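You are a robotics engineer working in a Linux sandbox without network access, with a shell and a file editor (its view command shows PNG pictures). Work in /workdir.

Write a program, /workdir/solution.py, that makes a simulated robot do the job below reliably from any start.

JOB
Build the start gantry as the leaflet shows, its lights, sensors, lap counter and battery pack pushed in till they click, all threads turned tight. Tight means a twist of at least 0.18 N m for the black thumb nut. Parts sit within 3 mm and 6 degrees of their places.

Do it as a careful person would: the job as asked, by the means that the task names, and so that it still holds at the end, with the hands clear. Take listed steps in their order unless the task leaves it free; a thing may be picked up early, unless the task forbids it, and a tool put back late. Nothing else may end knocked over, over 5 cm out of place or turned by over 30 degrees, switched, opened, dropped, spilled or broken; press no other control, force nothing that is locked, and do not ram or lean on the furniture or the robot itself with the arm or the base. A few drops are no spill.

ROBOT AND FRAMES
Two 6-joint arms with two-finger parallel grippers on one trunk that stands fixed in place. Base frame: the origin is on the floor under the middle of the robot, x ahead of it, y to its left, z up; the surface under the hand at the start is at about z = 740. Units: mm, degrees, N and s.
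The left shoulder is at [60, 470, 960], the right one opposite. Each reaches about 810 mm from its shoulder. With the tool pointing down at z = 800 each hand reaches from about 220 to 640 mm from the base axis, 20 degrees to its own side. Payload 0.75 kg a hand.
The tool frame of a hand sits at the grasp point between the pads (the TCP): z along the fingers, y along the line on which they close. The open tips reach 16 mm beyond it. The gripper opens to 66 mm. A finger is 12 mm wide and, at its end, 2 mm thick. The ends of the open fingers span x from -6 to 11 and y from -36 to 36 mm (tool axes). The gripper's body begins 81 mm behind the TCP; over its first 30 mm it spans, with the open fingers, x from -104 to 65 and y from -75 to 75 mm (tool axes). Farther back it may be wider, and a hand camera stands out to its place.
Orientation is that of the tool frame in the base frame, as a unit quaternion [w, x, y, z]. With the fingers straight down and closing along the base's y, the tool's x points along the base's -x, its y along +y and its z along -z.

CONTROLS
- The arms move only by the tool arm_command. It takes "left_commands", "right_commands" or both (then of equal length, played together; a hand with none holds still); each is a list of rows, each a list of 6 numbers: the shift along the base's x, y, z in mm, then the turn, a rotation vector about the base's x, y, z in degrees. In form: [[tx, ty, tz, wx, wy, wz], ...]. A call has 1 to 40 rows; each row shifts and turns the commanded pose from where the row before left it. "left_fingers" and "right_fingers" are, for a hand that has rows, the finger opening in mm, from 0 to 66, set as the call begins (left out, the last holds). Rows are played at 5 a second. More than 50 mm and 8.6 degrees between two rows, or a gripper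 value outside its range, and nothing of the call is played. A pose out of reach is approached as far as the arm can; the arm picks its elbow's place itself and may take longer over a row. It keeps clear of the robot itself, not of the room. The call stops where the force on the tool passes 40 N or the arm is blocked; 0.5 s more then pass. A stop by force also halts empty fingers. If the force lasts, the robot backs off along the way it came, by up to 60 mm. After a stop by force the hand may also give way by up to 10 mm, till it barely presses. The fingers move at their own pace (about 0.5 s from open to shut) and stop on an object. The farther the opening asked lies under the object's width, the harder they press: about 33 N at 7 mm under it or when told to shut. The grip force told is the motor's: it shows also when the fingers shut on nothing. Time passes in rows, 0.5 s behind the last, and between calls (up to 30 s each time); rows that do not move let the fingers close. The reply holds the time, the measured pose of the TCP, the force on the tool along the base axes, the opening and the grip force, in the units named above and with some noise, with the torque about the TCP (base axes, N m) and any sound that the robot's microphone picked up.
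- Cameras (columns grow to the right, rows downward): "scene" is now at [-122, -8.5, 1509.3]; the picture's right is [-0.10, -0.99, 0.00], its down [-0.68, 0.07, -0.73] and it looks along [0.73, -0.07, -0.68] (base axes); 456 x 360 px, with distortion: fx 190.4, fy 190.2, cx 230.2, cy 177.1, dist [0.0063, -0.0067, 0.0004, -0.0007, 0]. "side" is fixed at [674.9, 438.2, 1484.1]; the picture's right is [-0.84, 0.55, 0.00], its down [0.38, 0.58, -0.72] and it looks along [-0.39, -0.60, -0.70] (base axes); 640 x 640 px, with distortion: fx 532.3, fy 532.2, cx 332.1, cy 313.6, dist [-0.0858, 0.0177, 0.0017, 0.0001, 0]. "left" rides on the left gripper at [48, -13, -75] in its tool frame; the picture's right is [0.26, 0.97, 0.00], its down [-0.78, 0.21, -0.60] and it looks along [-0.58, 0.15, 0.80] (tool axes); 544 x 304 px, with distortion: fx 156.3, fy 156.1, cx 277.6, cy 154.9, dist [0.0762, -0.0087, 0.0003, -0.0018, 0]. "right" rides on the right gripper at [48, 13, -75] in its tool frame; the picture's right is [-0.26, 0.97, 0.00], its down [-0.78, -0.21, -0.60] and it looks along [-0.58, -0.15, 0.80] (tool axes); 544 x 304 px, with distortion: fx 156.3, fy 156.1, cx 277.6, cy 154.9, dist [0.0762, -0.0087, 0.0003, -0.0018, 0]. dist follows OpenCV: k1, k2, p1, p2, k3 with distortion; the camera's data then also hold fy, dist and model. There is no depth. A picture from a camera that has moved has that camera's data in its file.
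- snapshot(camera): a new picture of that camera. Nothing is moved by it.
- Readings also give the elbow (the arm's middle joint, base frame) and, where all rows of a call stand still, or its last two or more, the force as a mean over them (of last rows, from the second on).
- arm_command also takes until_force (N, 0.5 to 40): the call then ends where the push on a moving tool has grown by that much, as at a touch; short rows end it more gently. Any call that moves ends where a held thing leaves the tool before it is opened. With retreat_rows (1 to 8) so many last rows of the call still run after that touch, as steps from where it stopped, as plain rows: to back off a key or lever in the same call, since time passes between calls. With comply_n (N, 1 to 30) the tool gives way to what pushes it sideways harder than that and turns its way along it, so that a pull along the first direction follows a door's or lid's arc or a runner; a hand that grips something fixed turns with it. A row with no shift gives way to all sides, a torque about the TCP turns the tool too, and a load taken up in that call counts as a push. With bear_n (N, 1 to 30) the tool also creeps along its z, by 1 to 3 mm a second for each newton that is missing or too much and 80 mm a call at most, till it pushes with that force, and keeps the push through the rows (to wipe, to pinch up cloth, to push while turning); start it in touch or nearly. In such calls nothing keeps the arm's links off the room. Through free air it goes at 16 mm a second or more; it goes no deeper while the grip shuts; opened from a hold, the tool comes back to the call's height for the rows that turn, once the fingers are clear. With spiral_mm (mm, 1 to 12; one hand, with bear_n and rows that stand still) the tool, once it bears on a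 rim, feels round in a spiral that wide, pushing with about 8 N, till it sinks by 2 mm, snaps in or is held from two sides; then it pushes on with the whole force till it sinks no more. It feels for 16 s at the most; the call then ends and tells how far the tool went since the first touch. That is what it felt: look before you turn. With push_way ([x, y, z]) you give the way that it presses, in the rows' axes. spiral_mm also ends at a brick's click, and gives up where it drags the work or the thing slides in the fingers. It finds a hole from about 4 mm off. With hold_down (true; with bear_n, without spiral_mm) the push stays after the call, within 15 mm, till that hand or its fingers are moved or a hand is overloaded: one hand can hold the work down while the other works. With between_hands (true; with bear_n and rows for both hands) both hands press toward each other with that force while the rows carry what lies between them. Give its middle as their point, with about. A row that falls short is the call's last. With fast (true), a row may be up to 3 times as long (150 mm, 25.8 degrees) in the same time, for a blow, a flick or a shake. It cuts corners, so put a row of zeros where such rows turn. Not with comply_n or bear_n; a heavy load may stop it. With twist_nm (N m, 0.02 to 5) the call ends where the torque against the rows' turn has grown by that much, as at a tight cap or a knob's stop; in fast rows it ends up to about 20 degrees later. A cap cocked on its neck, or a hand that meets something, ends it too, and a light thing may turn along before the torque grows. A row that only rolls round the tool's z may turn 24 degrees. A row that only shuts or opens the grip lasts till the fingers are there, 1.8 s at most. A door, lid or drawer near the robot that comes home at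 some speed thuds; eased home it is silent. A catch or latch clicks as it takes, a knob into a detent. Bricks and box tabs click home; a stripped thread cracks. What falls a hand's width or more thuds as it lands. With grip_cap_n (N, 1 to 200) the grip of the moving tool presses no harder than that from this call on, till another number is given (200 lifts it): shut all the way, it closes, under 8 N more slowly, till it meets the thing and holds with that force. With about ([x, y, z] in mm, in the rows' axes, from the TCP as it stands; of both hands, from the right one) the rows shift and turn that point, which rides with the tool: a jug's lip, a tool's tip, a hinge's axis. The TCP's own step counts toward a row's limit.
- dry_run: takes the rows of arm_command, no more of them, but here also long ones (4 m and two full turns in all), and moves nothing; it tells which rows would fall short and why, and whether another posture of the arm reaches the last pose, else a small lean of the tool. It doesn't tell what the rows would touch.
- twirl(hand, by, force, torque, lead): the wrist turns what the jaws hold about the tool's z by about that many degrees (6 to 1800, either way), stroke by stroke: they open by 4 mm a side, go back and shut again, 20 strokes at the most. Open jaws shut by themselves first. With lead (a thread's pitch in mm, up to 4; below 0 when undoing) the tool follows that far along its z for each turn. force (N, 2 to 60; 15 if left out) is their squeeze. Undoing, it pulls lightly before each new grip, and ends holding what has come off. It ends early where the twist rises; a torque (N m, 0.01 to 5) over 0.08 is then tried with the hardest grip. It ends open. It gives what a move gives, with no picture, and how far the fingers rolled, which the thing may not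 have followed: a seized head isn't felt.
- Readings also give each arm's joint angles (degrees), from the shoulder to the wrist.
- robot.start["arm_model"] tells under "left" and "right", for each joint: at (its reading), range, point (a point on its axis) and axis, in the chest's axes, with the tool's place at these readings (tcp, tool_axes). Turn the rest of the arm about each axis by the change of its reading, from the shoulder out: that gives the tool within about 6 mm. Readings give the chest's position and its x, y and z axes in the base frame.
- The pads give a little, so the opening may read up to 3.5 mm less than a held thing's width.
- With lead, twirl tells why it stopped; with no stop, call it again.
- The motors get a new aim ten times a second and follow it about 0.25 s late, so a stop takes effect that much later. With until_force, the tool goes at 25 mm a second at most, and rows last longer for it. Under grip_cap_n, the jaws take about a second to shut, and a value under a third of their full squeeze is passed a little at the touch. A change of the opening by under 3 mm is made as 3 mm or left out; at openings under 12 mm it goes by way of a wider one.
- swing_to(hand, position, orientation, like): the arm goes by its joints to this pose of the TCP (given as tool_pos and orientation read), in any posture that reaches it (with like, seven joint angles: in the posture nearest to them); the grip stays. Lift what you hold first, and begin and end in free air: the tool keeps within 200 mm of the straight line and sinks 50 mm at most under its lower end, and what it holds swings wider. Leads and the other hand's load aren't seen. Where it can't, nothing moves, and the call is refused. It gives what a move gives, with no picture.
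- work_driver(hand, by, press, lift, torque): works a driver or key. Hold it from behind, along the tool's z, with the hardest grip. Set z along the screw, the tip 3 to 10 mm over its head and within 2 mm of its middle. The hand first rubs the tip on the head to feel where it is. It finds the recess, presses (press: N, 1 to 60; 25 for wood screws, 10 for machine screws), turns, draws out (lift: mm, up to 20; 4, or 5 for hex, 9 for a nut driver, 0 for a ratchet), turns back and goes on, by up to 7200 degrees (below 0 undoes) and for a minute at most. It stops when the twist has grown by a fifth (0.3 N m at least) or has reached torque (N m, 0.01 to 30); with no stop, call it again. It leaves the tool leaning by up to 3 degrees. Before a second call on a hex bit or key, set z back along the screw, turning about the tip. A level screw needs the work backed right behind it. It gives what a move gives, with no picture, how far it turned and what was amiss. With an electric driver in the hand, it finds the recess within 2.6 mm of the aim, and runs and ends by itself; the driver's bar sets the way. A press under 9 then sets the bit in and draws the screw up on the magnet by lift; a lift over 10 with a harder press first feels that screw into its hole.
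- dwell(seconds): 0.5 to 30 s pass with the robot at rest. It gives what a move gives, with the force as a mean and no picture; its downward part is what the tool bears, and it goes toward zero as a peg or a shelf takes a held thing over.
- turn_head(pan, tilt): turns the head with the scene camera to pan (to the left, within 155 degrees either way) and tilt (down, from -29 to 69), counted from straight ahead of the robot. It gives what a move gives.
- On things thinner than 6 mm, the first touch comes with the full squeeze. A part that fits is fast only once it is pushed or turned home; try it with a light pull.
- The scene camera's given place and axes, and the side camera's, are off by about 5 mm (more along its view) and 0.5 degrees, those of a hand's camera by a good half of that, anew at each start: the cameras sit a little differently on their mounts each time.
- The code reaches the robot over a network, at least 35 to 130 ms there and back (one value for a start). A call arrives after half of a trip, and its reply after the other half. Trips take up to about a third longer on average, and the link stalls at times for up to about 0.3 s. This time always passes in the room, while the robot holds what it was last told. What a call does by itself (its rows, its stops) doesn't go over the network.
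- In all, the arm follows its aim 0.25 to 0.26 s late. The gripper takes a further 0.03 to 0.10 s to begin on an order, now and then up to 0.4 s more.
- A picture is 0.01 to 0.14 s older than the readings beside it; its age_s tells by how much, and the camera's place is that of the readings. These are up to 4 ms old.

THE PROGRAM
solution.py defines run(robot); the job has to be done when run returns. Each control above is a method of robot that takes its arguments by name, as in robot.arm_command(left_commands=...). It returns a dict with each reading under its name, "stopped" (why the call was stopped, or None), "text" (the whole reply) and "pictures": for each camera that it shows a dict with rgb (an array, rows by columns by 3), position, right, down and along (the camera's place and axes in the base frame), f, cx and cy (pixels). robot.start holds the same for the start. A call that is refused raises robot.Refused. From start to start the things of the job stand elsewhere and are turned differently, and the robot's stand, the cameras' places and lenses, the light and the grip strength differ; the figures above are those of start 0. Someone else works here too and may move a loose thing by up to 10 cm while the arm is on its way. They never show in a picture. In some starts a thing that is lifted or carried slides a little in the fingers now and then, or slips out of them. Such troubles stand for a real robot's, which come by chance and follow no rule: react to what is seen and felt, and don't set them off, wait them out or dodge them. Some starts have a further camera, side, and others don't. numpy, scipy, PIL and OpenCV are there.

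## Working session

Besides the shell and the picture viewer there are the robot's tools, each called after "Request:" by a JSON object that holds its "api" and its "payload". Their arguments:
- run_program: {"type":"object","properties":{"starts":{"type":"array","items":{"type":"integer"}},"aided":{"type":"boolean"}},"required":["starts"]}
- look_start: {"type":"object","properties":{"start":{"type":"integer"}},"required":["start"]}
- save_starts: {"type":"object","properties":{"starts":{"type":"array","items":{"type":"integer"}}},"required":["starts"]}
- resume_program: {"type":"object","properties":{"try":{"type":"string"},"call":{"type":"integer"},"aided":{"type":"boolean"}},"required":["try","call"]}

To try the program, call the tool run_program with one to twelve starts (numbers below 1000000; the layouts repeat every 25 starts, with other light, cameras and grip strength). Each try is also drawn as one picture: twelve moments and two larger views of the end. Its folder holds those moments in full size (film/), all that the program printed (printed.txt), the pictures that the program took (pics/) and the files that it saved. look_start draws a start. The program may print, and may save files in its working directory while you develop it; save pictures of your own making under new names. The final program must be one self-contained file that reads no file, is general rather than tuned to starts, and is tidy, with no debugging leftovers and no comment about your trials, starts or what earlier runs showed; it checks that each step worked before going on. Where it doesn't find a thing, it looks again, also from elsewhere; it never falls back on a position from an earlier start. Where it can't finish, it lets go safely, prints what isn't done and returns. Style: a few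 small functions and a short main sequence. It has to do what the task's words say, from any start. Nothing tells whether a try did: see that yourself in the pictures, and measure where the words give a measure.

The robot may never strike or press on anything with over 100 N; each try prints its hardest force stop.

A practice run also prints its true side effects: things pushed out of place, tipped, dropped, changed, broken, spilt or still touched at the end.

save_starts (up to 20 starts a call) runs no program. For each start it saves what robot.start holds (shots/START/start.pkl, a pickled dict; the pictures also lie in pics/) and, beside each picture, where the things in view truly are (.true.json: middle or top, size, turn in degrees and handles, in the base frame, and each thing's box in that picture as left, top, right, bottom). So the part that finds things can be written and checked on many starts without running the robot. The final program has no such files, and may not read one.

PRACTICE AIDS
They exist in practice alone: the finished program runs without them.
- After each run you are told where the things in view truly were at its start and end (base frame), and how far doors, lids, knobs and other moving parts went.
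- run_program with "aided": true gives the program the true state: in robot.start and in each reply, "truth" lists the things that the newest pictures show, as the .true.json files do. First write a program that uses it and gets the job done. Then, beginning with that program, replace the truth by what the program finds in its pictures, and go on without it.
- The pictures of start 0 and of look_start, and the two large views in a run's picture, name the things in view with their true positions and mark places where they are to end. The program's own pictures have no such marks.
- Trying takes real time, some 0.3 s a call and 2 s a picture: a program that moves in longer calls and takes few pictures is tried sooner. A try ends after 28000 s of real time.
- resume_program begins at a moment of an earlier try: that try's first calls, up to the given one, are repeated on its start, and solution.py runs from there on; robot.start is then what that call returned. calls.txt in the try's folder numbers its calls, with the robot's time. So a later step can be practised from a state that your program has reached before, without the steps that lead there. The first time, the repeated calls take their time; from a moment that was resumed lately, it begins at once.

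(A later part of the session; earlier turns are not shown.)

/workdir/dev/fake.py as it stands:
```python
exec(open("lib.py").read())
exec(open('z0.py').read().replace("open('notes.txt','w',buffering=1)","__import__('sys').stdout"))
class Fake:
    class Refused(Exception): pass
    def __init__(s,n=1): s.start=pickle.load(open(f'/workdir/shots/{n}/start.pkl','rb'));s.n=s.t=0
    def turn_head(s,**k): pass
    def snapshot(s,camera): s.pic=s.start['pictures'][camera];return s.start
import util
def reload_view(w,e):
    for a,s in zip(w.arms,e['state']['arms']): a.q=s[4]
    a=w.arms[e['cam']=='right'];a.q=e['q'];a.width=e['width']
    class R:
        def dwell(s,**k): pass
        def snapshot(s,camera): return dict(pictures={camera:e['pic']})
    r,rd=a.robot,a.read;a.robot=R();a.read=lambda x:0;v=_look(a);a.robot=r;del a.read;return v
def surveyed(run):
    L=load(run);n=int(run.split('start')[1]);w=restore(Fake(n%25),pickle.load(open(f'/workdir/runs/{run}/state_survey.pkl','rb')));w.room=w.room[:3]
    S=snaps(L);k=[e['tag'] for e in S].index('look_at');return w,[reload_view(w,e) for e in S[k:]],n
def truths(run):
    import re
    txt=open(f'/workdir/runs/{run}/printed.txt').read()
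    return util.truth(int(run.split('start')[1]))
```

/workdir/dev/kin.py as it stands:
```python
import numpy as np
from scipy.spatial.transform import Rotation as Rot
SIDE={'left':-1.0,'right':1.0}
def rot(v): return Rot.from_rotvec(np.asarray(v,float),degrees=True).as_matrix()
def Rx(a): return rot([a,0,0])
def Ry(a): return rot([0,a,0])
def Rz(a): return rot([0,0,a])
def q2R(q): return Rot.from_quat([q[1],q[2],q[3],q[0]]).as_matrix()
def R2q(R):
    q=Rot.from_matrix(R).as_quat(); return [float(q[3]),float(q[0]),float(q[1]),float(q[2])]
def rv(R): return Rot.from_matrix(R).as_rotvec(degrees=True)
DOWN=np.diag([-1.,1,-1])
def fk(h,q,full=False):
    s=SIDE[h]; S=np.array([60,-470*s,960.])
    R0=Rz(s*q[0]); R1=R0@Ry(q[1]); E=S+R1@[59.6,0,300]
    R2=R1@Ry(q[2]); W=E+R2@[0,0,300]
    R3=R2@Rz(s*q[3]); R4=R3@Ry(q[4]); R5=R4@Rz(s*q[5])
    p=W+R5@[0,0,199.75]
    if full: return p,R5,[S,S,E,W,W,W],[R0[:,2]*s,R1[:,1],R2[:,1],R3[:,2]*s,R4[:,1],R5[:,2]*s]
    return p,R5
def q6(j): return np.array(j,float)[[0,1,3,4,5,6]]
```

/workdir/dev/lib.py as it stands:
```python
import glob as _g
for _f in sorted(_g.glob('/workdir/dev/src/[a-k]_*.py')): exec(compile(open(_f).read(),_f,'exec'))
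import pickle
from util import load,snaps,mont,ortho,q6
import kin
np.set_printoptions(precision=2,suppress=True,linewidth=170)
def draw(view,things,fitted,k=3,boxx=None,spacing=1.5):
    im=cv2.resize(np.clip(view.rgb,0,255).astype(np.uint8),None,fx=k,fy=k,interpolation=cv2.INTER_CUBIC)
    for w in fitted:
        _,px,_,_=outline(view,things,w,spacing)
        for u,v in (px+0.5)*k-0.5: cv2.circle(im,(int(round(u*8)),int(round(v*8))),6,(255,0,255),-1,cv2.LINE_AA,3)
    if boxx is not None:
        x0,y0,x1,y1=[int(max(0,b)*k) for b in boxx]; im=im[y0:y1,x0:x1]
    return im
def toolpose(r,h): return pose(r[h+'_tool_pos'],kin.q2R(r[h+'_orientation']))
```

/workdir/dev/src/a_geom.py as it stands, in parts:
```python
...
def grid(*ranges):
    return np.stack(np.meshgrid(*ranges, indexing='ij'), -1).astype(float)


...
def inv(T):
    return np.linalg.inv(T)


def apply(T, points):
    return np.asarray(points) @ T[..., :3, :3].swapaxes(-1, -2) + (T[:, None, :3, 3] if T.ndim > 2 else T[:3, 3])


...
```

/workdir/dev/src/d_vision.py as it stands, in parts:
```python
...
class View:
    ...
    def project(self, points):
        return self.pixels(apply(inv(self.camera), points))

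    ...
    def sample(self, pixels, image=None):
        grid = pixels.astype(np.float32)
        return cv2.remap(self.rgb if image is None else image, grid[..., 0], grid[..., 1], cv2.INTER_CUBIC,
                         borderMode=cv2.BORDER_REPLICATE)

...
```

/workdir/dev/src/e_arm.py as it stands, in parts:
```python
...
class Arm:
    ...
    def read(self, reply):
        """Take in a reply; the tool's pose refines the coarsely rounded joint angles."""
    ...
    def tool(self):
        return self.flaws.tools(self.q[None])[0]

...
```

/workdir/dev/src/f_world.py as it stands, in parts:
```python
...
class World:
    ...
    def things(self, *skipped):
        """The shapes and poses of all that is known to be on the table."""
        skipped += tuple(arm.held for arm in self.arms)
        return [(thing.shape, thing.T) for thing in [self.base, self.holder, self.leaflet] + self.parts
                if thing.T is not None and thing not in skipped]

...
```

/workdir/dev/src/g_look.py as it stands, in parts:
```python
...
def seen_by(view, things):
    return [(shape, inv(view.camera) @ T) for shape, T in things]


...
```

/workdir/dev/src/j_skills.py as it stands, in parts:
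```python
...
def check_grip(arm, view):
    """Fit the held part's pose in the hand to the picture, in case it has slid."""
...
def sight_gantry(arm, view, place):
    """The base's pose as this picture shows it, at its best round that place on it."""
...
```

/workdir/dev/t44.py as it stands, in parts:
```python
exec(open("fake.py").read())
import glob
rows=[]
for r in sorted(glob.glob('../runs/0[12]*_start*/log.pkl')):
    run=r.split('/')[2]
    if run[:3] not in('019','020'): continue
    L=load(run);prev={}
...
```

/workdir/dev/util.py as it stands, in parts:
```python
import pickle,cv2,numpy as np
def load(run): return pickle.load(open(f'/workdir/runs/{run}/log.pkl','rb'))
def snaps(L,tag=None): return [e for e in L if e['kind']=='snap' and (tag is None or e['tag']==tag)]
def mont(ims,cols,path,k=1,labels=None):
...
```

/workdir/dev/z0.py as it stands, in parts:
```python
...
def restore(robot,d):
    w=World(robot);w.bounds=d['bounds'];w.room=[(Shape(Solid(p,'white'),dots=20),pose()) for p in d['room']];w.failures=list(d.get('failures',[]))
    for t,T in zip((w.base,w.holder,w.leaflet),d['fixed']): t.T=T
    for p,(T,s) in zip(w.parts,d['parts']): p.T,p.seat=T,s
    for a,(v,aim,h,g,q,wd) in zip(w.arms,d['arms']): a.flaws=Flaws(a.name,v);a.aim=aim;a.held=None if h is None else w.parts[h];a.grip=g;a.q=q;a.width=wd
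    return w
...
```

```bash
cd /workdir/runs; cat > ../dev/seg.sh <<'E'
#!/bin/bash
# seg.sh RUN k : the notes of step k (between checkpoints k-1 and k)
awk -v k=$2 '/^CHECKPOINT/{n=$2+1; if($2==k) print; next} (n+0)==k' /workdir/runs/$1/notes.txt
E
chmod +x ../dev/seg.sh; ../dev/seg.sh 022_start104 11 | tail -32 | cut -c1-150; echo; ../dev/seg.sh 022_start100 12 | tail -45 | cut -c1-150; echo;  ../dev/seg.sh 022_start103 11 | tail -16 | cut -c1-150
```

```text
  grip [0.55, 0.01] [-0.1, 0.5, 0.8, 0.1, -0.3, 0.2]
  gantry 0.87 [-1.2, -0.2, 1.1, 0.1, 0.4, 0.1]
    then 0.86 [-0.0, -0.0, -0.2, -0.0, -0.0, 0.0]
  aim [1.6, -0.9, 40.7] 40.89 [-0.5, -0.8, -0.2] [-0.7, 0.2, 1.8]
    settle [1.1, -2.0, -0.3, 0.0, 0.3, -0.1]
    settle [0.9, -0.4, 0.3, -0.3, -0.0, 0.0]
 # 111 call 732 t 1733.10
  grip [0.65, 0.12] [-0.3, 0.4, 0.6, 0.1, 0.2, 0.1]
  gantry 0.88 [0.0, -0.2, 0.8, 0.1, 0.4, -0.0]
    then 0.89 [-0.1, -0.0, -0.1, -0.0, -0.1, 0.0]
  aim [-1.1, 0.5, 13.5] 13.61 [0.4, -0.2, -0.1] [1.3, -1.4, 2.7]
    settle [0.6, -1.3, 0.7, -0.2, -0.3, -0.1]
    settle [-0.6, -0.5, -0.6, 0.4, -0.1, -0.2]
  probe [0.1, 0.9, 2.8, 0.3, -0.1, -0.3] [-0.6, 2.0, 9.1]
  wiggled [0.8, 1.3, 2.2, 0.3, 0.1, -0.5] [-1.1, 1.0, 12.5]
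 # 112 call 738 t 1746.00
  grip [0.72, 0.1] [-0.0, 0.0, 0.1, -0.0, -0.0, 0.0]
  gantry 0.88 [0.3, -0.3, 0.2, -0.1, -0.3, 0.0]
    then 0.88 [0.0, 0.0, 0.1, 0.0, 0.0, -0.0]
  aim [0.4, 1.7, 6.6] 6.79 [0.4, 0.6, -0.4] [-1.7, 3.8, 8.6]
  home [0.8, 1.4, 6.5, 0.4, -0.1, -0.2] [-4.8, 4.1, 17.8]
  push 6 [0.8, 1.4, 6.4, 0.2, -0.3, -0.2] [-7.0, 8.3, 24.8]
  push 11 [0.9, 1.3, 6.3, 0.2, -0.2, -0.1] [-6.6, 8.6, 28.6]
  push 16 [0.8, 1.4, 6.1, -0.0, 0.0, 0.1] [-9.7, 15.5, 32.7]
  push 21 [1.1, 1.4, 5.6, -0.2, 0.0, 0.6] [-5.6, 8.2, 37.8]
** no click
 # 113 call 746 t 1755.20
  grip [0.73, 0.18] [0.0, 0.1, -0.3, -0.1, -1.8, -0.0]
  gantry 0.86 [-0.1, -0.2, 0.1, -0.1, -0.3, -0.0]
    then 0.86 [0.0, 0.0, 0.1, 0.0, 0.0, -0.0]
  aim [0.0, 1.9, 6.1] 6.32 [-0.2, 1.7, 0.8] [3.8, -4.9, -1.9]
CHECKPOINT 11 call 749 t 1760.70 cpu 145

  miss [3.6, 0.0, 1.2, -0.1, -0.8, 0.4]
  width 25.30 26.50
plan battery pack 7.56 right 26.30 [287.0, -92.0, 748.8]
 # 118 call 770 t 1644.60
  grip [0.73, 0.39] [0.1, 0.1, -0.4, 0.1, 1.5, 0.2]
    settle [0.3, -0.9, -0.9, -0.1, 0.5, 0.0]
  down [-2.1, 1.3, 0.3, 0.3, 0.1, -0.0]
plan battery pack 4.29 right 26.50 None
 # 119 call 780 t 1660.40
pick battery pack right lean 44.42 0.74 0.39 [-2.7, 1.7, -0.2, -0.3, -0.5, -0.8]
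    settle [0.9, -1.9, -1.5, 0.1, 0.1, 0.5]
    settle [-1.8, -0.1, -0.5, -0.2, 0.1, -0.0]
  miss [1.5, -0.1, -1.4, -0.0, -0.2, -0.4]
  width 25.30 26.50
plan battery pack 1.28 right 26.30 None
 # 120 call 790 t 1684.90
  grip [0.48, 0.3] [-1.1, 0.1, 0.7, 0.2, -0.6, 0.1]
  gantry 0.90 [1.1, 0.3, 0.1, 0.1, 0.0, 0.2]
    then 0.90 [-0.1, 0.0, 0.1, -0.0, 0.0, -0.0]
  aim [-2.2, -0.7, 40.2] 40.46 [0.6, 0.6, -0.2] [0.7, 0.3, 1.2]
    settle [1.3, -1.6, -1.5, -0.3, 0.0, -0.1]
    settle [-0.2, 1.5, 0.3, -0.1, -0.4, 0.3]
 # 121 call 794 t 1692.00
  grip [0.53, 0.51] [0.1, -0.0, -0.0, 0.2, -0.1, -0.0]
  gantry 0.90 [-0.1, -0.1, 0.1, 0.0, 0.0, 0.1]
    then 0.91 [-0.0, -0.0, 0.1, -0.0, 0.0, -0.0]
  aim [0.5, -1.0, 19.4] 19.53 [0.2, 0.4, -0.1] [-2.8, -3.1, 3.1]
    settle [0.6, 1.4, 1.1, 0.1, -0.0, 0.0]
    settle [-0.8, -0.3, -0.3, 0.2, 0.1, 0.0]
  probe [0.7, 0.5, 2.2, -0.1, -0.4, -0.1] [-9.5, -4.6, 11.0]
 # 122 call 799 t 1700.80
  grip [0.55, 0.38] [0.1, 0.0, -0.1, 0.1, -0.1, 0.1]
  gantry 0.90 [0.1, 0.0, 0.2, 0.0, 0.1, 0.0]
    then 0.90 [-0.0, 0.0, -0.0, 0.0, -0.0, -0.0]
  aim [0.9, 0.7, 11.9] 11.93 [-0.0, -0.4, 0.0] [-10.0, -4.4, 10.1]
  home [3.7, 0.7, 11.1, 0.4, -1.4, -0.1] [-18.3, -10.0, 26.7]
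  push 6 [4.9, 0.8, 10.7, 0.5, -1.7, -0.4] [-17.7, -10.7, 30.0]
  push 11 [5.4, 0.8, 10.2, 0.7, -1.7, -0.5] [-13.2, -9.0, 34.0]
** no click
 # 123 call 805 t 1708.00
  grip [0.61, 0.04] [0.9, -0.0, -1.7, 0.1, -9.1, -0.3]
  gantry 0.89 [0.3, -0.0, -0.2, -0.0, 0.1, 0.0]
    then 0.90 [-0.0, -0.0, 0.0, -0.0, 0.0, -0.0]
  aim [1.2, 1.0, 13.1] 14.32 [0.5, 7.4, -0.3] [-6.2, -3.4, 5.0]
CHECKPOINT 12 call 808 t 1713.60 cpu 155

  grip [0.78, 0.7] [-0.1, 0.3, 0.8, -0.4, 0.3, -0.6]
  gantry 0.84 [-0.1, -0.2, -0.8, -0.3, 0.4, -0.1]
    then 0.86 [0.0, -0.0, -0.0, 0.0, 0.0, -0.0]
  aim [-1.5, -1.9, 4.5] 4.61 [-0.3, 0.8, -0.0] [-8.5, 3.7, 4.8]
  home [-0.6, -1.9, 4.3, -0.4, 0.5, -0.1] [-8.4, 7.6, 8.4]
  push 6 [-0.4, -2.1, 3.9, -0.4, 0.4, -0.1] [-12.9, 10.2, 18.3]
  push 11 [-0.3, -2.1, 3.9, -0.3, 0.4, -0.1] [-8.1, 7.9, 23.7]
  push 16 [-0.1, -2.0, 3.7, -0.3, 0.1, -0.3] [-7.2, 7.6, 29.7]
  push 21 [-0.5, -1.9, 3.1, -0.0, -0.4, -0.8] [-6.7, 5.8, 33.4]
** no click
 # 119 call 779 t 1726.20
  grip [0.81, 0.63] [0.4, -0.2, -0.9, 0.3, 0.8, -0.5]
  gantry 0.84 [0.2, 0.2, -0.7, -0.4, 0.4, 0.0]
    then 0.86 [0.0, -0.0, -0.0, 0.0, 0.0, -0.0]
  aim [-1.3, -1.9, 4.6] 4.87 [-0.9, 0.1, -0.1] [5.2, -2.4, -2.8]
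CHECKPOINT 11 call 782 t 1731.70 cpu 145
```

```bash
cd /workdir/runs; for a in "022_start100 11" "022_start103 12" "022_start104 12"; do echo == $a; ../dev/seg.sh $a | grep -E "aim|probe|wiggl|home|push|\|\||#" | tail -14 | cut -c1-130; done; echo; for a in 100 103 104; do grep -h -E "probe|wiggl|home|push|\|\| heard|CHECK" 022_start$a/notes.txt | sed -n '/CHECKPOINT 5/,/CHECKPOINT 10/p' | cut -c1-100; done
```

```text
== 022_start100 11
  probe [-0.1, -1.6, 5.8, -0.3, -0.2, -0.3] [-3.2, 3.5, 7.3]
  wiggled [3.2, -3.8, 6.0, -0.7, -0.9, -0.3] [5.6, -8.6, 6.6]
 # 114 call 738 t 1563.00
  aim [3.8, -4.0, 9.9] 10.17 [-0.6, -0.9, 0.0] [5.2, -8.4, 7.3]
 # 115 call 742 t 1570.20
  aim [-0.0, -0.2, 12.8] 12.81 [-0.1, -0.0, 0.3] [0.8, -1.1, 1.1]
  probe [0.0, 0.2, 5.9, 0.5, -0.3, -0.6] [-9.1, 13.1, 11.2]
  wiggled [2.7, 2.9, -1.8, 0.6, 0.0, 0.2] [1.4, -0.6, 2.9]
 # 116 call 747 t 1580.90
  aim [2.7, 3.5, 2.2] 2.36 [0.8, -0.0, 0.4] [0.7, -0.3, 3.3]
  home [2.6, 3.0, 2.1, 0.8, -0.1, 0.4] [-5.9, 8.9, 6.6]
  push 6 [3.0, 3.2, 1.0, 0.7, -0.1, 0.3] [-2.0, 2.5, 15.4]
      || heard: snap
  push 11 [2.6, 3.5, -0.1, 0.6, -0.1, 0.2] [-3.5, 5.8, 19.8]
== 022_start103 12
 # 120 call 787 t 1746.20
 # 121 call 797 t 1772.90
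  aim [-3.5, 1.2, 37.7] 37.97 [-0.4, 1.2, -0.1] [-0.1, 2.4, -4.4]
 # 122 call 801 t 1780.10
  aim [-0.4, -1.0, 19.2] 19.29 [0.2, 0.0, -0.2] [0.0, -0.3, 0.9]
  probe [-0.8, -0.8, 1.8, -0.6, -0.2, -0.0] [-2.5, -3.3, 6.2]
 # 123 call 806 t 1789.20
  aim [-0.9, -1.1, 11.1] 11.27 [-0.5, 0.1, -0.1] [-1.6, -2.1, 5.7]
  home [-0.0, 0.2, 2.8, -0.3, -0.1, -0.2] [-3.8, -3.1, 9.0]
  push 6 [0.1, 0.1, 1.2, -0.1, -0.3, -0.2] [-2.3, -2.1, 13.1]
      || heard: snap
  push 11 [-0.1, -0.0, -2.7, -0.1, -0.0, -0.3] [5.2, 1.5, 11.5]
== 022_start104 12
 # 114 call 755 t 1778.40
 # 115 call 765 t 1804.20
 # 116 call 775 t 1822.50
 # 117 call 785 t 1848.10
  aim [0.2, 1.1, 36.5] 36.88 [-0.7, 1.4, 0.2] [0.6, 0.8, 2.2]
 # 118 call 789 t 1855.00
  aim [-0.5, 0.1, 19.4] 19.46 [-0.2, 0.2, 0.0] [-1.0, -2.9, 3.0]
  probe [0.4, -0.0, 0.0, -0.3, 0.1, -0.1] [-1.2, -3.4, 4.0]
 # 119 call 792 t 1859.10
  aim [0.2, -0.2, 9.2] 9.38 [-0.4, 0.5, -0.1] [-1.3, -4.1, 2.8]
  home [1.2, -0.1, 2.5, -0.2, -0.2, 0.1] [-4.7, -4.5, 9.2]
  push 6 [1.2, -0.1, 0.8, -0.2, -0.3, 0.1] [-3.1, -3.5, 14.4]
      || heard: snap
  push 11 [1.5, -0.2, -2.9, -0.5, -0.2, 0.0] [0.9, -2.5, 13.7]

CHECKPOINT 5 call 539 t 1133.30 cpu 92
  probe [0.1, -0.1, 0.3, 0.1, -0.1, -0.0] [-2.7, -2.9, 2.3]
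  home [0.1, -0.4, 1.0, -0.1, -0.1, -0.1] [-2.9, -6.3, 6.0]
  push 6 [0.4, 0.0, 0.6, 0.2, -0.4, -0.2] [-1.0, -1.1, 10.7]
  push 11 [0.2, 0.3, 0.3, 0.1, -0.4, -0.2] [0.6, -1.3, 15.7]
      || heard: snap
  push 16 [-0.0, 0.1, -0.9, 0.2, -0.3, -0.3] [1.4, -1.0, 21.2]
CHECKPOINT 6 call 570 t 1193.60 cpu 97
  probe [-0.2, 0.0, 1.0, 0.2, -0.1, -0.2] [-4.3, -3.8, 3.6]
  home [-0.1, 0.2, 2.4, 0.2, -0.5, -0.0] [-1.8, -3.3, 4.1]
  push 6 [0.2, 0.0, 1.2, 0.2, -0.2, -0.0] [-0.9, -3.2, 8.1]
  push 11 [1.0, 0.4, 0.5, 0.3, -0.3, -0.4] [-3.5, -4.0, 16.0]
      || heard: snap
  push 16 [1.0, 0.1, -0.8, 0.2, -0.2, -0.3] [-1.1, -1.4, 19.0]
CHECKPOINT 7 call 600 t 1253.20 cpu 102
  probe [-0.1, -0.3, 2.2, -0.2, -0.1, 0.1] [-1.2, -2.3, 4.5]
  home [1.0, -0.3, 4.5, 0.1, -0.2, 0.2] [-1.4, -1.3, 7.6]
  push 6 [0.9, -0.2, 2.3, 0.0, -0.2, 0.2] [-1.6, -2.0, 12.0]
      || heard: snap
  push 11 [0.1, -0.3, -2.1, 0.0, -0.0, 0.2] [0.5, -1.4, 14.9]
CHECKPOINT 8 call 629 t 1315.20 cpu 107
  probe [0.5, 0.1, 2.4, -0.3, -0.3, 0.2] [-2.0, -3.8, 5.4]
  home [0.8, 0.2, 5.5, -0.2, -0.7, 0.2] [-5.7, -5.4, 8.0]
  push 6 [1.0, 0.1, 3.7, -0.1, -0.7, 0.1] [-1.0, -1.2, 13.9]
      || heard: snap
  push 11 [0.6, 0.2, -0.7, -0.1, -0.4, 0.1] [-1.2, -2.3, 18.1]
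CHECKPOINT 9 call 660 t 1378.90 cpu 111
  probe [0.8, 0.8, 2.2, -0.2, -0.4, 0.0] [-2.5, -4.2, 5.5]
  home [1.5, -1.5, 4.8, 0.2, -0.8, -0.2] [-4.4, -6.3, 6.8]
  push 6 [1.9, -1.2, 2.8, 0.1, -0.7, -0.5] [-3.3, -4.2, 13.8]
      || heard: snap
  push 11 [1.3, -1.4, -1.7, 0.2, -0.3, -0.5] [-2.1, -2.5, 15.2]
CHECKPOINT 10 call 691 t 1442.40 cpu 117
CHECKPOINT 5 call 571 t 1246.30 cpu 99
  probe [0.9, 0.2, 3.4, 0.0, -0.0, 0.1] [1.4, 0.0, 4.2]
  wiggled [0.1, 0.1, -0.9, -0.2, -0.0, 0.3] [-2.1, -1.6, 1.1]
  home [0.0, 0.1, 1.0, -0.2, -0.0, 0.2] [1.9, 2.1, 2.6]
  push 6 [0.5, 0.4, -0.4, 0.3, -0.1, 0.2] [-1.2, -1.5, 10.9]
  push 11 [0.5, 0.6, -0.7, 0.4, -0.1, -0.1] [-1.3, -1.6, 15.1]
      || heard: snap
  push 16 [0.9, 0.3, -2.0, 0.3, -0.1, 0.1] [1.2, 0.1, 21.1]
CHECKPOINT 6 call 604 t 1327.20 cpu 105
  probe [-0.1, -0.3, 1.0, -0.0, -0.2, 0.1] [1.4, 0.9, 2.4]
  home [-0.1, -0.2, 0.0, -0.2, 0.3, 0.4] [-0.5, -0.7, 3.8]
  push 6 [-0.2, -0.2, -0.7, 0.1, -0.2, 0.2] [0.4, -0.6, 11.3]
      || heard: snap
  push 11 [-0.2, -0.0, -1.9, -0.0, -0.0, 0.3] [4.4, 4.0, 14.9]
CHECKPOINT 7 call 634 t 1389.70 cpu 110
  probe [0.9, 1.1, 3.2, 0.1, -0.3, -0.0] [-3.5, -4.0, 5.5]
  wiggled [0.4, 1.2, -0.1, -0.0, -0.3, 0.1] [-1.9, -4.1, 3.2]
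  home [1.9, 1.2, 4.8, 0.3, -0.7, 0.1] [-2.6, -3.5, 5.3]
  push 6 [2.4, 1.2, 3.4, 0.8, -0.7, -0.2] [-1.8, -3.1, 12.4]
      || heard: snap
  push 11 [2.0, 0.9, -1.2, 0.8, -0.3, -0.4] [2.4, -0.4, 15.1]
CHECKPOINT 8 call 665 t 1455.40 cpu 115
  probe [1.9, 0.5, 3.9, 0.2, -0.4, 0.0] [-5.0, -5.9, 5.7]
  wiggled [0.6, 0.4, -0.2, 0.1, -0.2, 0.2] [-0.2, -1.4, 1.3]
  home [1.7, 0.7, 5.7, 0.0, -0.7, 0.1] [-6.4, -6.8, 6.6]
  push 6 [2.3, 0.6, 3.3, 0.3, -0.7, -0.1] [-6.0, -6.8, 13.8]
      || heard: snap
  push 11 [1.7, 0.5, -1.0, 0.3, -0.1, -0.2] [-2.1, -3.8, 14.7]
CHECKPOINT 9 call 697 t 1535.90 cpu 121
  probe [-0.1, 0.1, 2.5, -0.1, -0.2, 0.3] [-1.0, -0.6, 5.3]
  home [0.8, -0.3, 5.7, -0.2, -0.4, 0.5] [-1.4, -1.5, 6.6]
  push 6 [0.8, -0.4, 3.3, 0.1, -0.5, 0.3] [-3.0, -5.1, 14.2]
      || heard: snap
  push 11 [0.5, -0.5, -0.9, 0.2, -0.1, 0.0] [0.8, 0.0, 16.4]
CHECKPOINT 10 call 725 t 1593.70 cpu 127
CHECKPOINT 5 call 528 t 1273.70 cpu 92
  probe [1.0, 0.3, 3.8, 0.1, -0.1, 0.1] [-0.7, -0.4, 5.0]
  wiggled [-0.4, -0.1, -1.9, -0.0, 0.2, 0.0] [2.2, 2.3, 1.9]
  home [-0.2, -0.4, 1.0, 0.1, 0.2, 0.1] [1.3, 2.0, 2.6]
  push 6 [0.2, -0.3, 0.4, -0.2, -0.1, 0.3] [-2.0, -4.0, 11.7]
      || heard: snap
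  push 11 [0.3, -0.8, -0.6, -0.2, -0.2, 0.1] [0.0, -1.6, 18.3]
CHECKPOINT 6 call 557 t 1342.00 cpu 98
  probe [0.6, 0.5, 3.9, 0.1, -0.3, 0.4] [-2.3, -4.0, 7.4]
  wiggled [-0.2, 0.1, -2.5, -0.4, 0.3, 0.2] [1.5, 3.0, 0.1]
  home [-0.0, -0.6, -0.2, -0.1, 0.1, 0.1] [-0.7, -1.9, 2.5]
  push 6 [-0.1, -1.0, -0.6, -0.1, -0.0, 0.1] [1.1, 0.6, 9.0]
      || heard: snap
  push 11 [0.2, -1.1, -1.6, -0.2, -0.2, -0.1] [-1.1, -4.0, 16.6]
CHECKPOINT 7 call 586 t 1400.20 cpu 104
  probe [0.7, 0.1, 3.0, 0.1, -0.4, -0.2] [-3.6, -5.7, 5.3]
  wiggled [0.4, -0.1, 0.0, 0.0, -0.2, 0.0] [-1.3, -2.9, 2.1]
  home [1.6, 0.4, 5.9, 0.1, -0.7, -0.1] [-5.3, -6.5, 8.6]
  push 6 [1.8, 0.2, 4.1, 0.4, -0.9, -0.4] [-5.4, -7.9, 14.3]
  push 11 [2.1, -0.1, 3.2, 0.3, -0.8, -0.3] [-6.3, -6.7, 19.2]
      || heard: snap
  push 16 [1.3, -0.3, -0.5, 0.2, -0.5, -0.3] [-5.0, -8.2, 23.6]
CHECKPOINT 8 call 617 t 1465.80 cpu 109
  probe [1.0, 0.7, 6.1, 0.0, -0.8, 0.0] [-2.3, -3.8, 9.0]
  wiggled [2.2, 2.5, 6.0, 0.2, -1.1, 0.2] [0.5, 0.7, 6.9]
  probe [0.6, 0.5, 5.1, -0.2, -0.6, 0.2] [-4.1, -5.5, 8.6]
  wiggled [1.9, 0.2, 4.7, 0.1, -0.9, -0.0] [-2.5, -1.9, 8.1]
  probe [-0.2, 0.3, 2.7, -0.1, -0.6, 0.3] [-1.0, -1.6, 5.8]
  wiggled [0.1, 0.3, 1.5, 0.1, -0.4, -0.1] [0.4, 0.7, 6.2]
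  home [2.7, -0.8, 5.8, 0.1, -0.5, -0.0] [-0.2, -1.0, 8.2]
  push 6 [1.3, -0.8, 3.3, -0.2, -0.7, -0.2] [-2.2, -3.3, 14.6]
      || heard: snap
  push 11 [0.8, -0.8, -0.6, -0.6, -0.5, -0.1] [0.7, 0.0, 15.8]
CHECKPOINT 9 call 664 t 1562.80 cpu 120
  probe [1.4, -0.2, 5.4, 0.3, -0.2, 0.1] [0.7, -0.5, 9.2]
  wiggled [1.4, -0.9, 0.6, 0.3, 0.1, 0.1] [1.4, 0.6, 4.3]
  home [-0.3, -0.6, 5.0, 0.5, -0.2, -0.3] [-8.9, -8.1, 8.6]
      || heard: snap
  push 6 [-0.4, -0.5, 0.2, 0.3, 0.2, -0.1] [-4.7, -4.4, 14.7]
CHECKPOINT 10 call 693 t 1626.00 cpu 126
```

```bash
cd /workdir/dev; python - <<'E'
s=open('util.py').read()
s=s.replace("def load(run): return pickle.load(open(f'/workdir/runs/{run}/log.pkl','rb'))","""class Pic(dict):
    def __missing__(s,k): return cv2.imread(s['path'])[:,:,::-1].copy()
def load(run):
    L=pickle.load(open(f'/workdir/runs/{run}/log.pkl','rb'))
    for e in L:
        if e['kind']=='snap' and 'rgb' not in e['pic']: e['pic']=Pic(e['pic'],path=f"/workdir/runs/{run}/pics/{e['call']:03d}_{e['cam']}.png")
    return L""")
open('util.py','w').write(s)
E
cat > ov.py <<'E'
"""ov.py RUN k idx... : overlays of the snaps (negative k: no overlay)"""
exec(open("fake.py").read())
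import sys
run=sys.argv[1];k=float(sys.argv[2]);L=load(run);S=snaps(L);n=int(run.split('start')[1])
if len(sys.argv)<4: print([(i,e['tag'],e['cam'][0]) for i,e in enumerate(S)]);sys.exit()
def NOTE(*a): pass
ims=[]
for i in map(int,sys.argv[3:]):
    e=S[i];w=restore(Fake(n%25),e['state']);v=reload_view(w,e);a=w.arms[e['cam']=='right'];th=[]
    if a.held: check_grip(a,v);th=[(a.held.shape,a.held.T)]
    if e['tag'] in('take_aim','slide_in','tighten'):
        try: B=sight_gantry(a,v,apply(inv(w.base.T),a.tool[:3,3]-20*Z))
        except Trouble: B=w.base.T
        w.base.T=B
        for p in w.parts:
            if p.seat is not None: p.T=B@p.seat
    sc=seen_by(v,th+w.things())+v.fingers;K=abs(k)
    ims.append(draw(v,sc,range(len(sc)) if k>0 else [],K,(190,50,370,220) if K>3.5 else (90,0,454,304) if K>2 else None,2.5))
mont(ims,3 if K>3.5 else 2,'../v/a.png',labels=sys.argv[3:])
E
ls ../runs/022_start100/pics | tail -2; python ov.py 022_start100 4 112 114 116 120 122 123
```

```text
866_right.json
866_right.png[ WARN:0@1.734] global loadsave.cpp:275 findDecoder imread_('/workdir/runs/022_start100/pics/728_left.png'): can't open/read file: check file path/integrity
Traceback (most recent call last):
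  File "/workdir/dev/ov.py", line 9, in <module>
    e=S[i];w=restore(Fake(n%25),e['state']);v=reload_view(w,e);a=w.arms[e['cam']=='right'];th=[]
                                              ~~~~~~~~~~~^^^^^
  File "<string>", line 15, in reload_view
  File "/workdir/dev/src/g_look.py", line 8, in look
    view = View(arm.robot.snapshot(camera=arm.name)['pictures'][arm.name], arm.tool @ arm.flaws.mount)
  File "/workdir/dev/src/d_vision.py", line 12, in __init__
    self.rgb = np.asarray(picture['rgb'], np.float32)
                          ~~~~~~~^^^^^^^
  File "/workdir/dev/util.py", line 3, in __missing__
    def __missing__(s,k): return cv2.imread(s['path'])[:,:,::-1].copy()
                                 ~~~~~~~~~~~~~~~~~~~~~^^^^^^^^^^
TypeError: 'NoneType' object is not subscriptable
```

View /workdir/v/a.png

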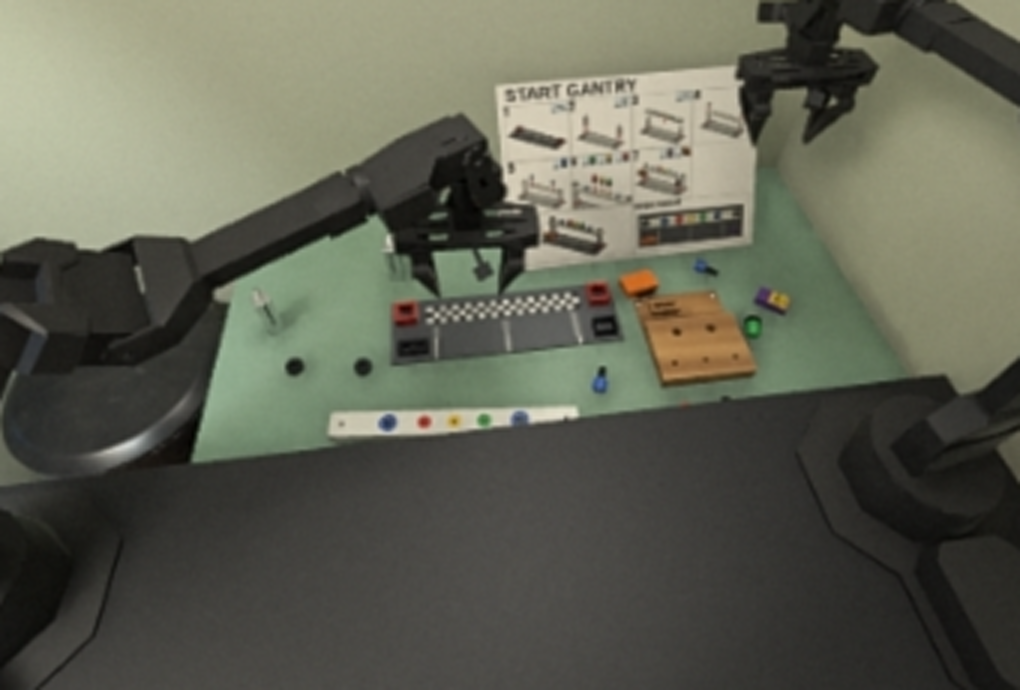

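```bash
cd /workdir/dev; python - <<'E'
s=open('util.py').read()
s=s.replace("""    for e in L:
        if e['kind']=='snap' and 'rgb' not in e['pic']: e['pic']=Pic(e['pic'],path=f"/workdir/runs/{run}/pics/{e['call']:03d}_{e['cam']}.png")""",
"""    import glob
    F=sorted((int(f.split('/')[-1].split('_')[0]),f) for f in glob.glob(f'/workdir/runs/{run}/pics/*t.png'));F=[f for k,f in F if k];S=[e for e in L if e['kind']=='snap']
    if len(F)!=len(S): print('pics',len(F),'snaps',len(S))
    for e,f in zip(S,F):
        if 'rgb' not in e['pic']: e['pic']=Pic(e['pic'],path=f)""")
open('util.py','w').write(s)
E
tail -3 ../runs/022_start100/calls.txt; python ov.py 022_start100 4 112 114 116 120 122 123
```

```text
807 1711.8 s arm_command
808 1713.6 s arm_command
809 1722.2 s arm_command
```

View /workdir/v/a.png

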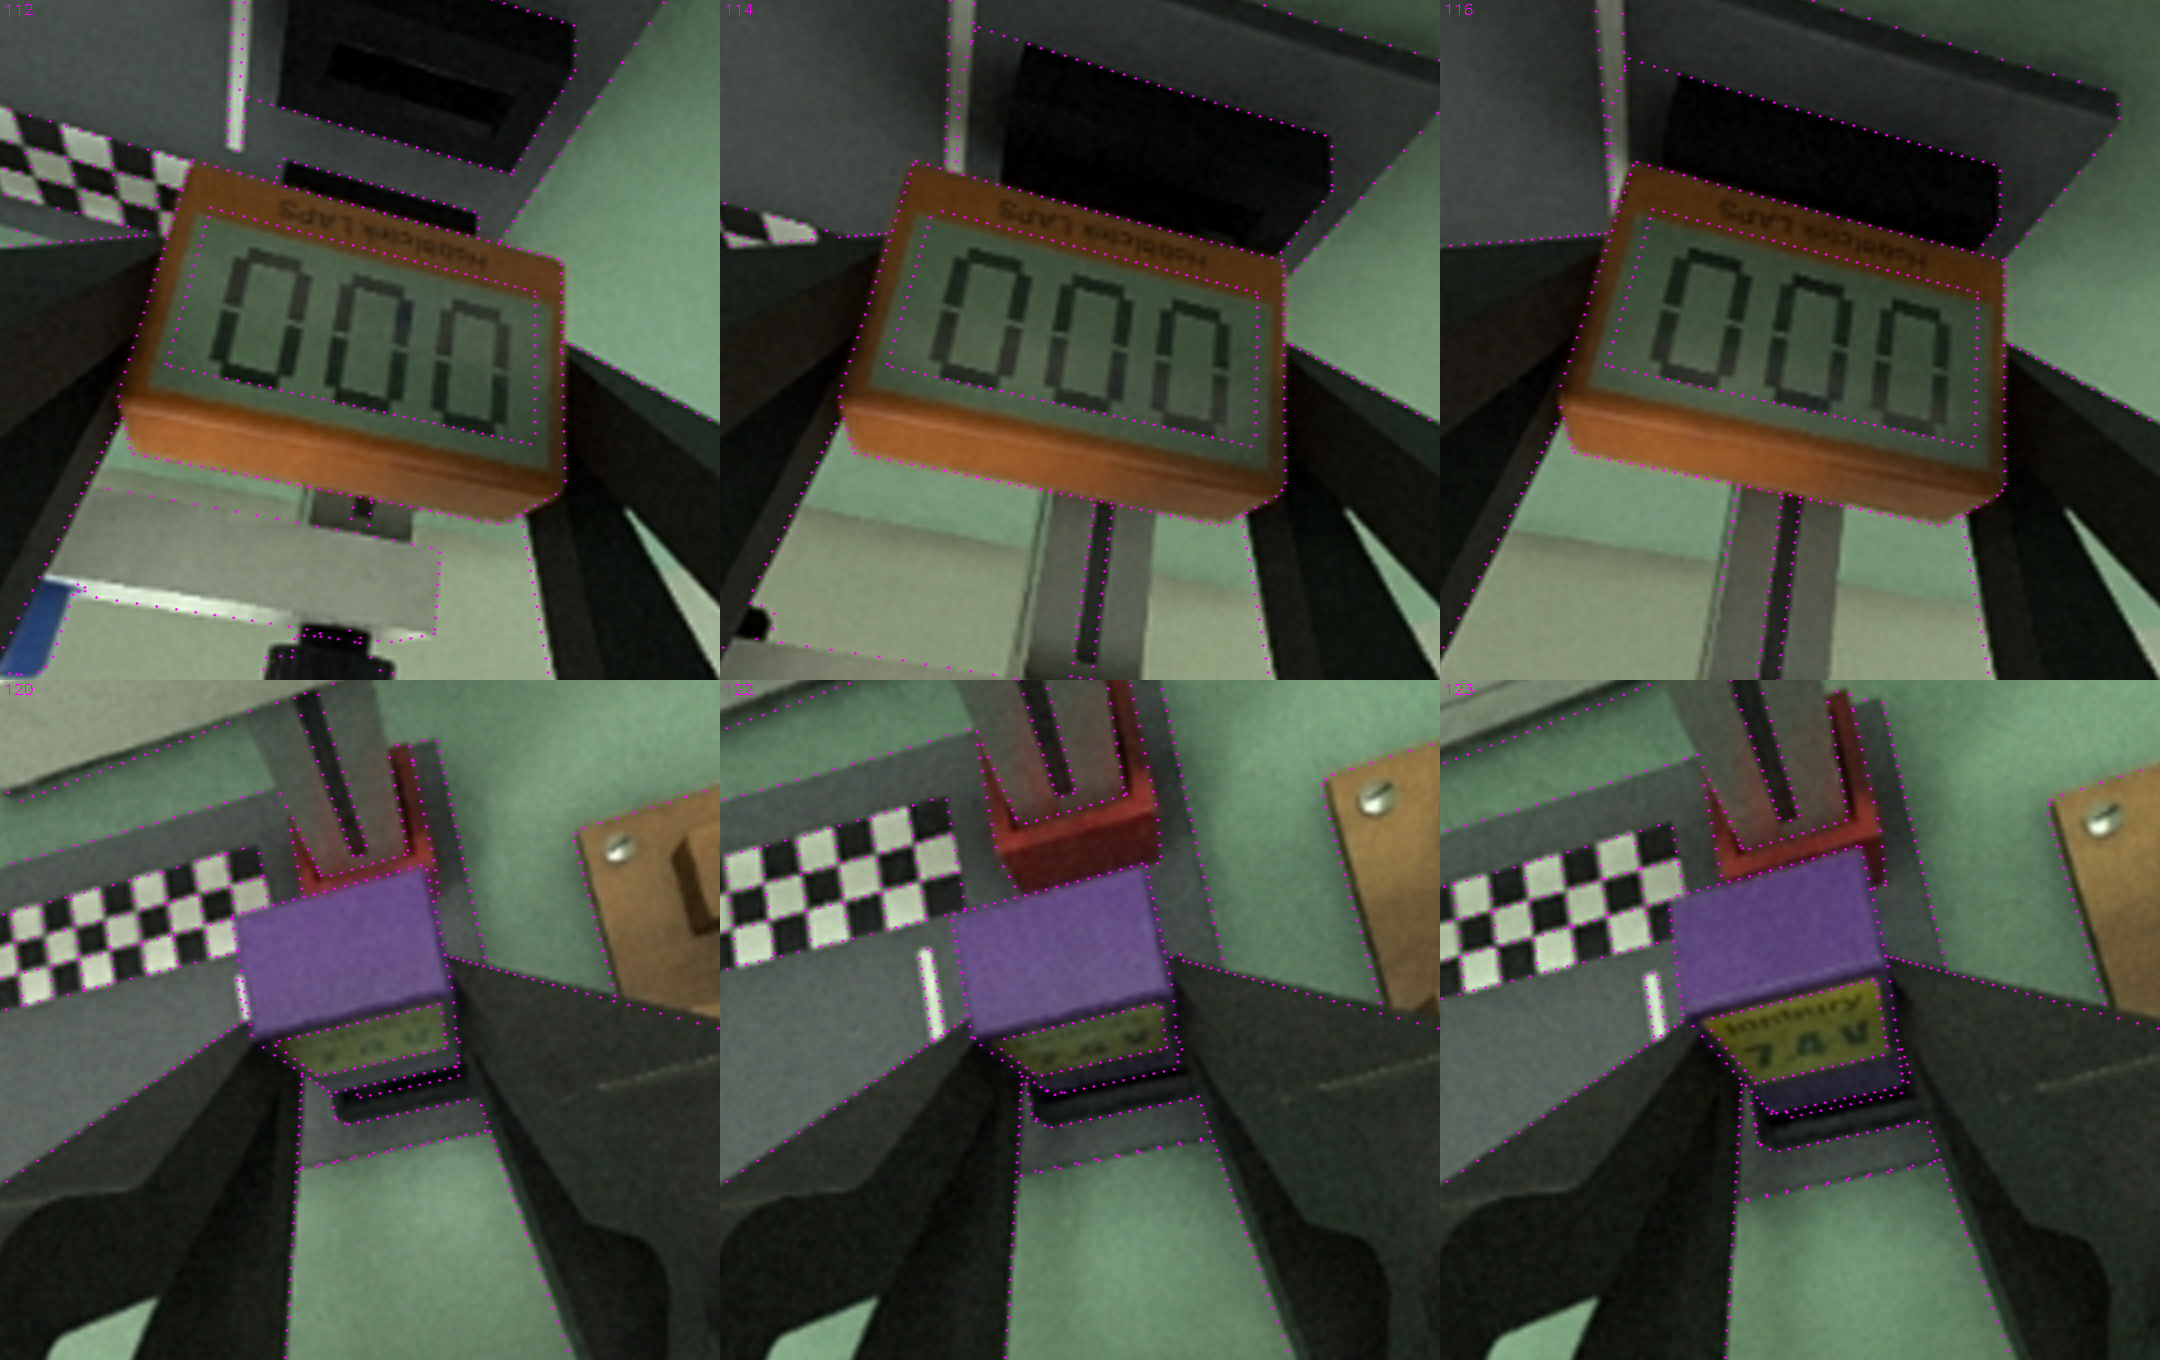

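```bash
cd /workdir/dev; cat > t46.py <<'E'
exec(open("fake.py").read())
def NOTE(*a): pass
ims=[]
for run,i,c in [('022_start100',112,(-33,140)),('022_start104',110,(-33,140)),('022_start103',116,(-33,140)),('022_start100',28,(-33,140)),('022_start104',28,(-33,140)),('022_start104',117,(-33,-148)),('022_start103',121,(-33,-148)),('022_start100',36,(-33,-148)),('022_start104',36,(-33,-148)),('022_start103',37,(-33,-148))]:
    e=snaps(load(run))[i];w=restore(Fake(0),e['state']);v=reload_view(w,e);a=w.arms[e['cam']=='right']
    B=sight_gantry(a,v,np.array([*c,15.]));z=16.5 if c[1]>0 else 21.8
    G=grid(c[0]-np.arange(-22,22,.125),c[1]-np.arange(-32,32,.125),z)[:,:,0]
    im=np.clip(255*(np.maximum(v.sample(v.project(apply(B,G))),0)/100)**0.8,0,255).astype(np.uint8)
    for k in range(0,im.shape[1],40): im[:6,(k+16)%im.shape[1]]=(255,0,255)
    for k in range(0,im.shape[0],40): im[(k+16)%im.shape[0],:6]=(255,0,255)
    im[176,::4]=im[::4,256]=(255,0,255)
    ims.append(im);print(run,i,e['tag'],apply(inv(B),v.camera[:3,3]).round())
mont(ims,4,'../v/a.png')
E
python t46.py
```

```text
022_start100 112 take_aim [-110.  125.  116.]
022_start104 110 take_aim [ -9. 151. 167.]
022_start103 116 take_aim [-22. 175. 161.]
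022_start100 28 take_aim [ 25. 163. 202.]
022_start104 28 take_aim [ 49. 164. 203.]
022_start104 117 take_aim [ -60. -158.  174.]
022_start103 121 take_aim [ -63. -161.  173.]
022_start100 36 take_aim [  14. -176.  206.]
022_start104 36 take_aim [  49. -163.  203.]
022_start103 37 take_aim [  47. -165.  198.]
```

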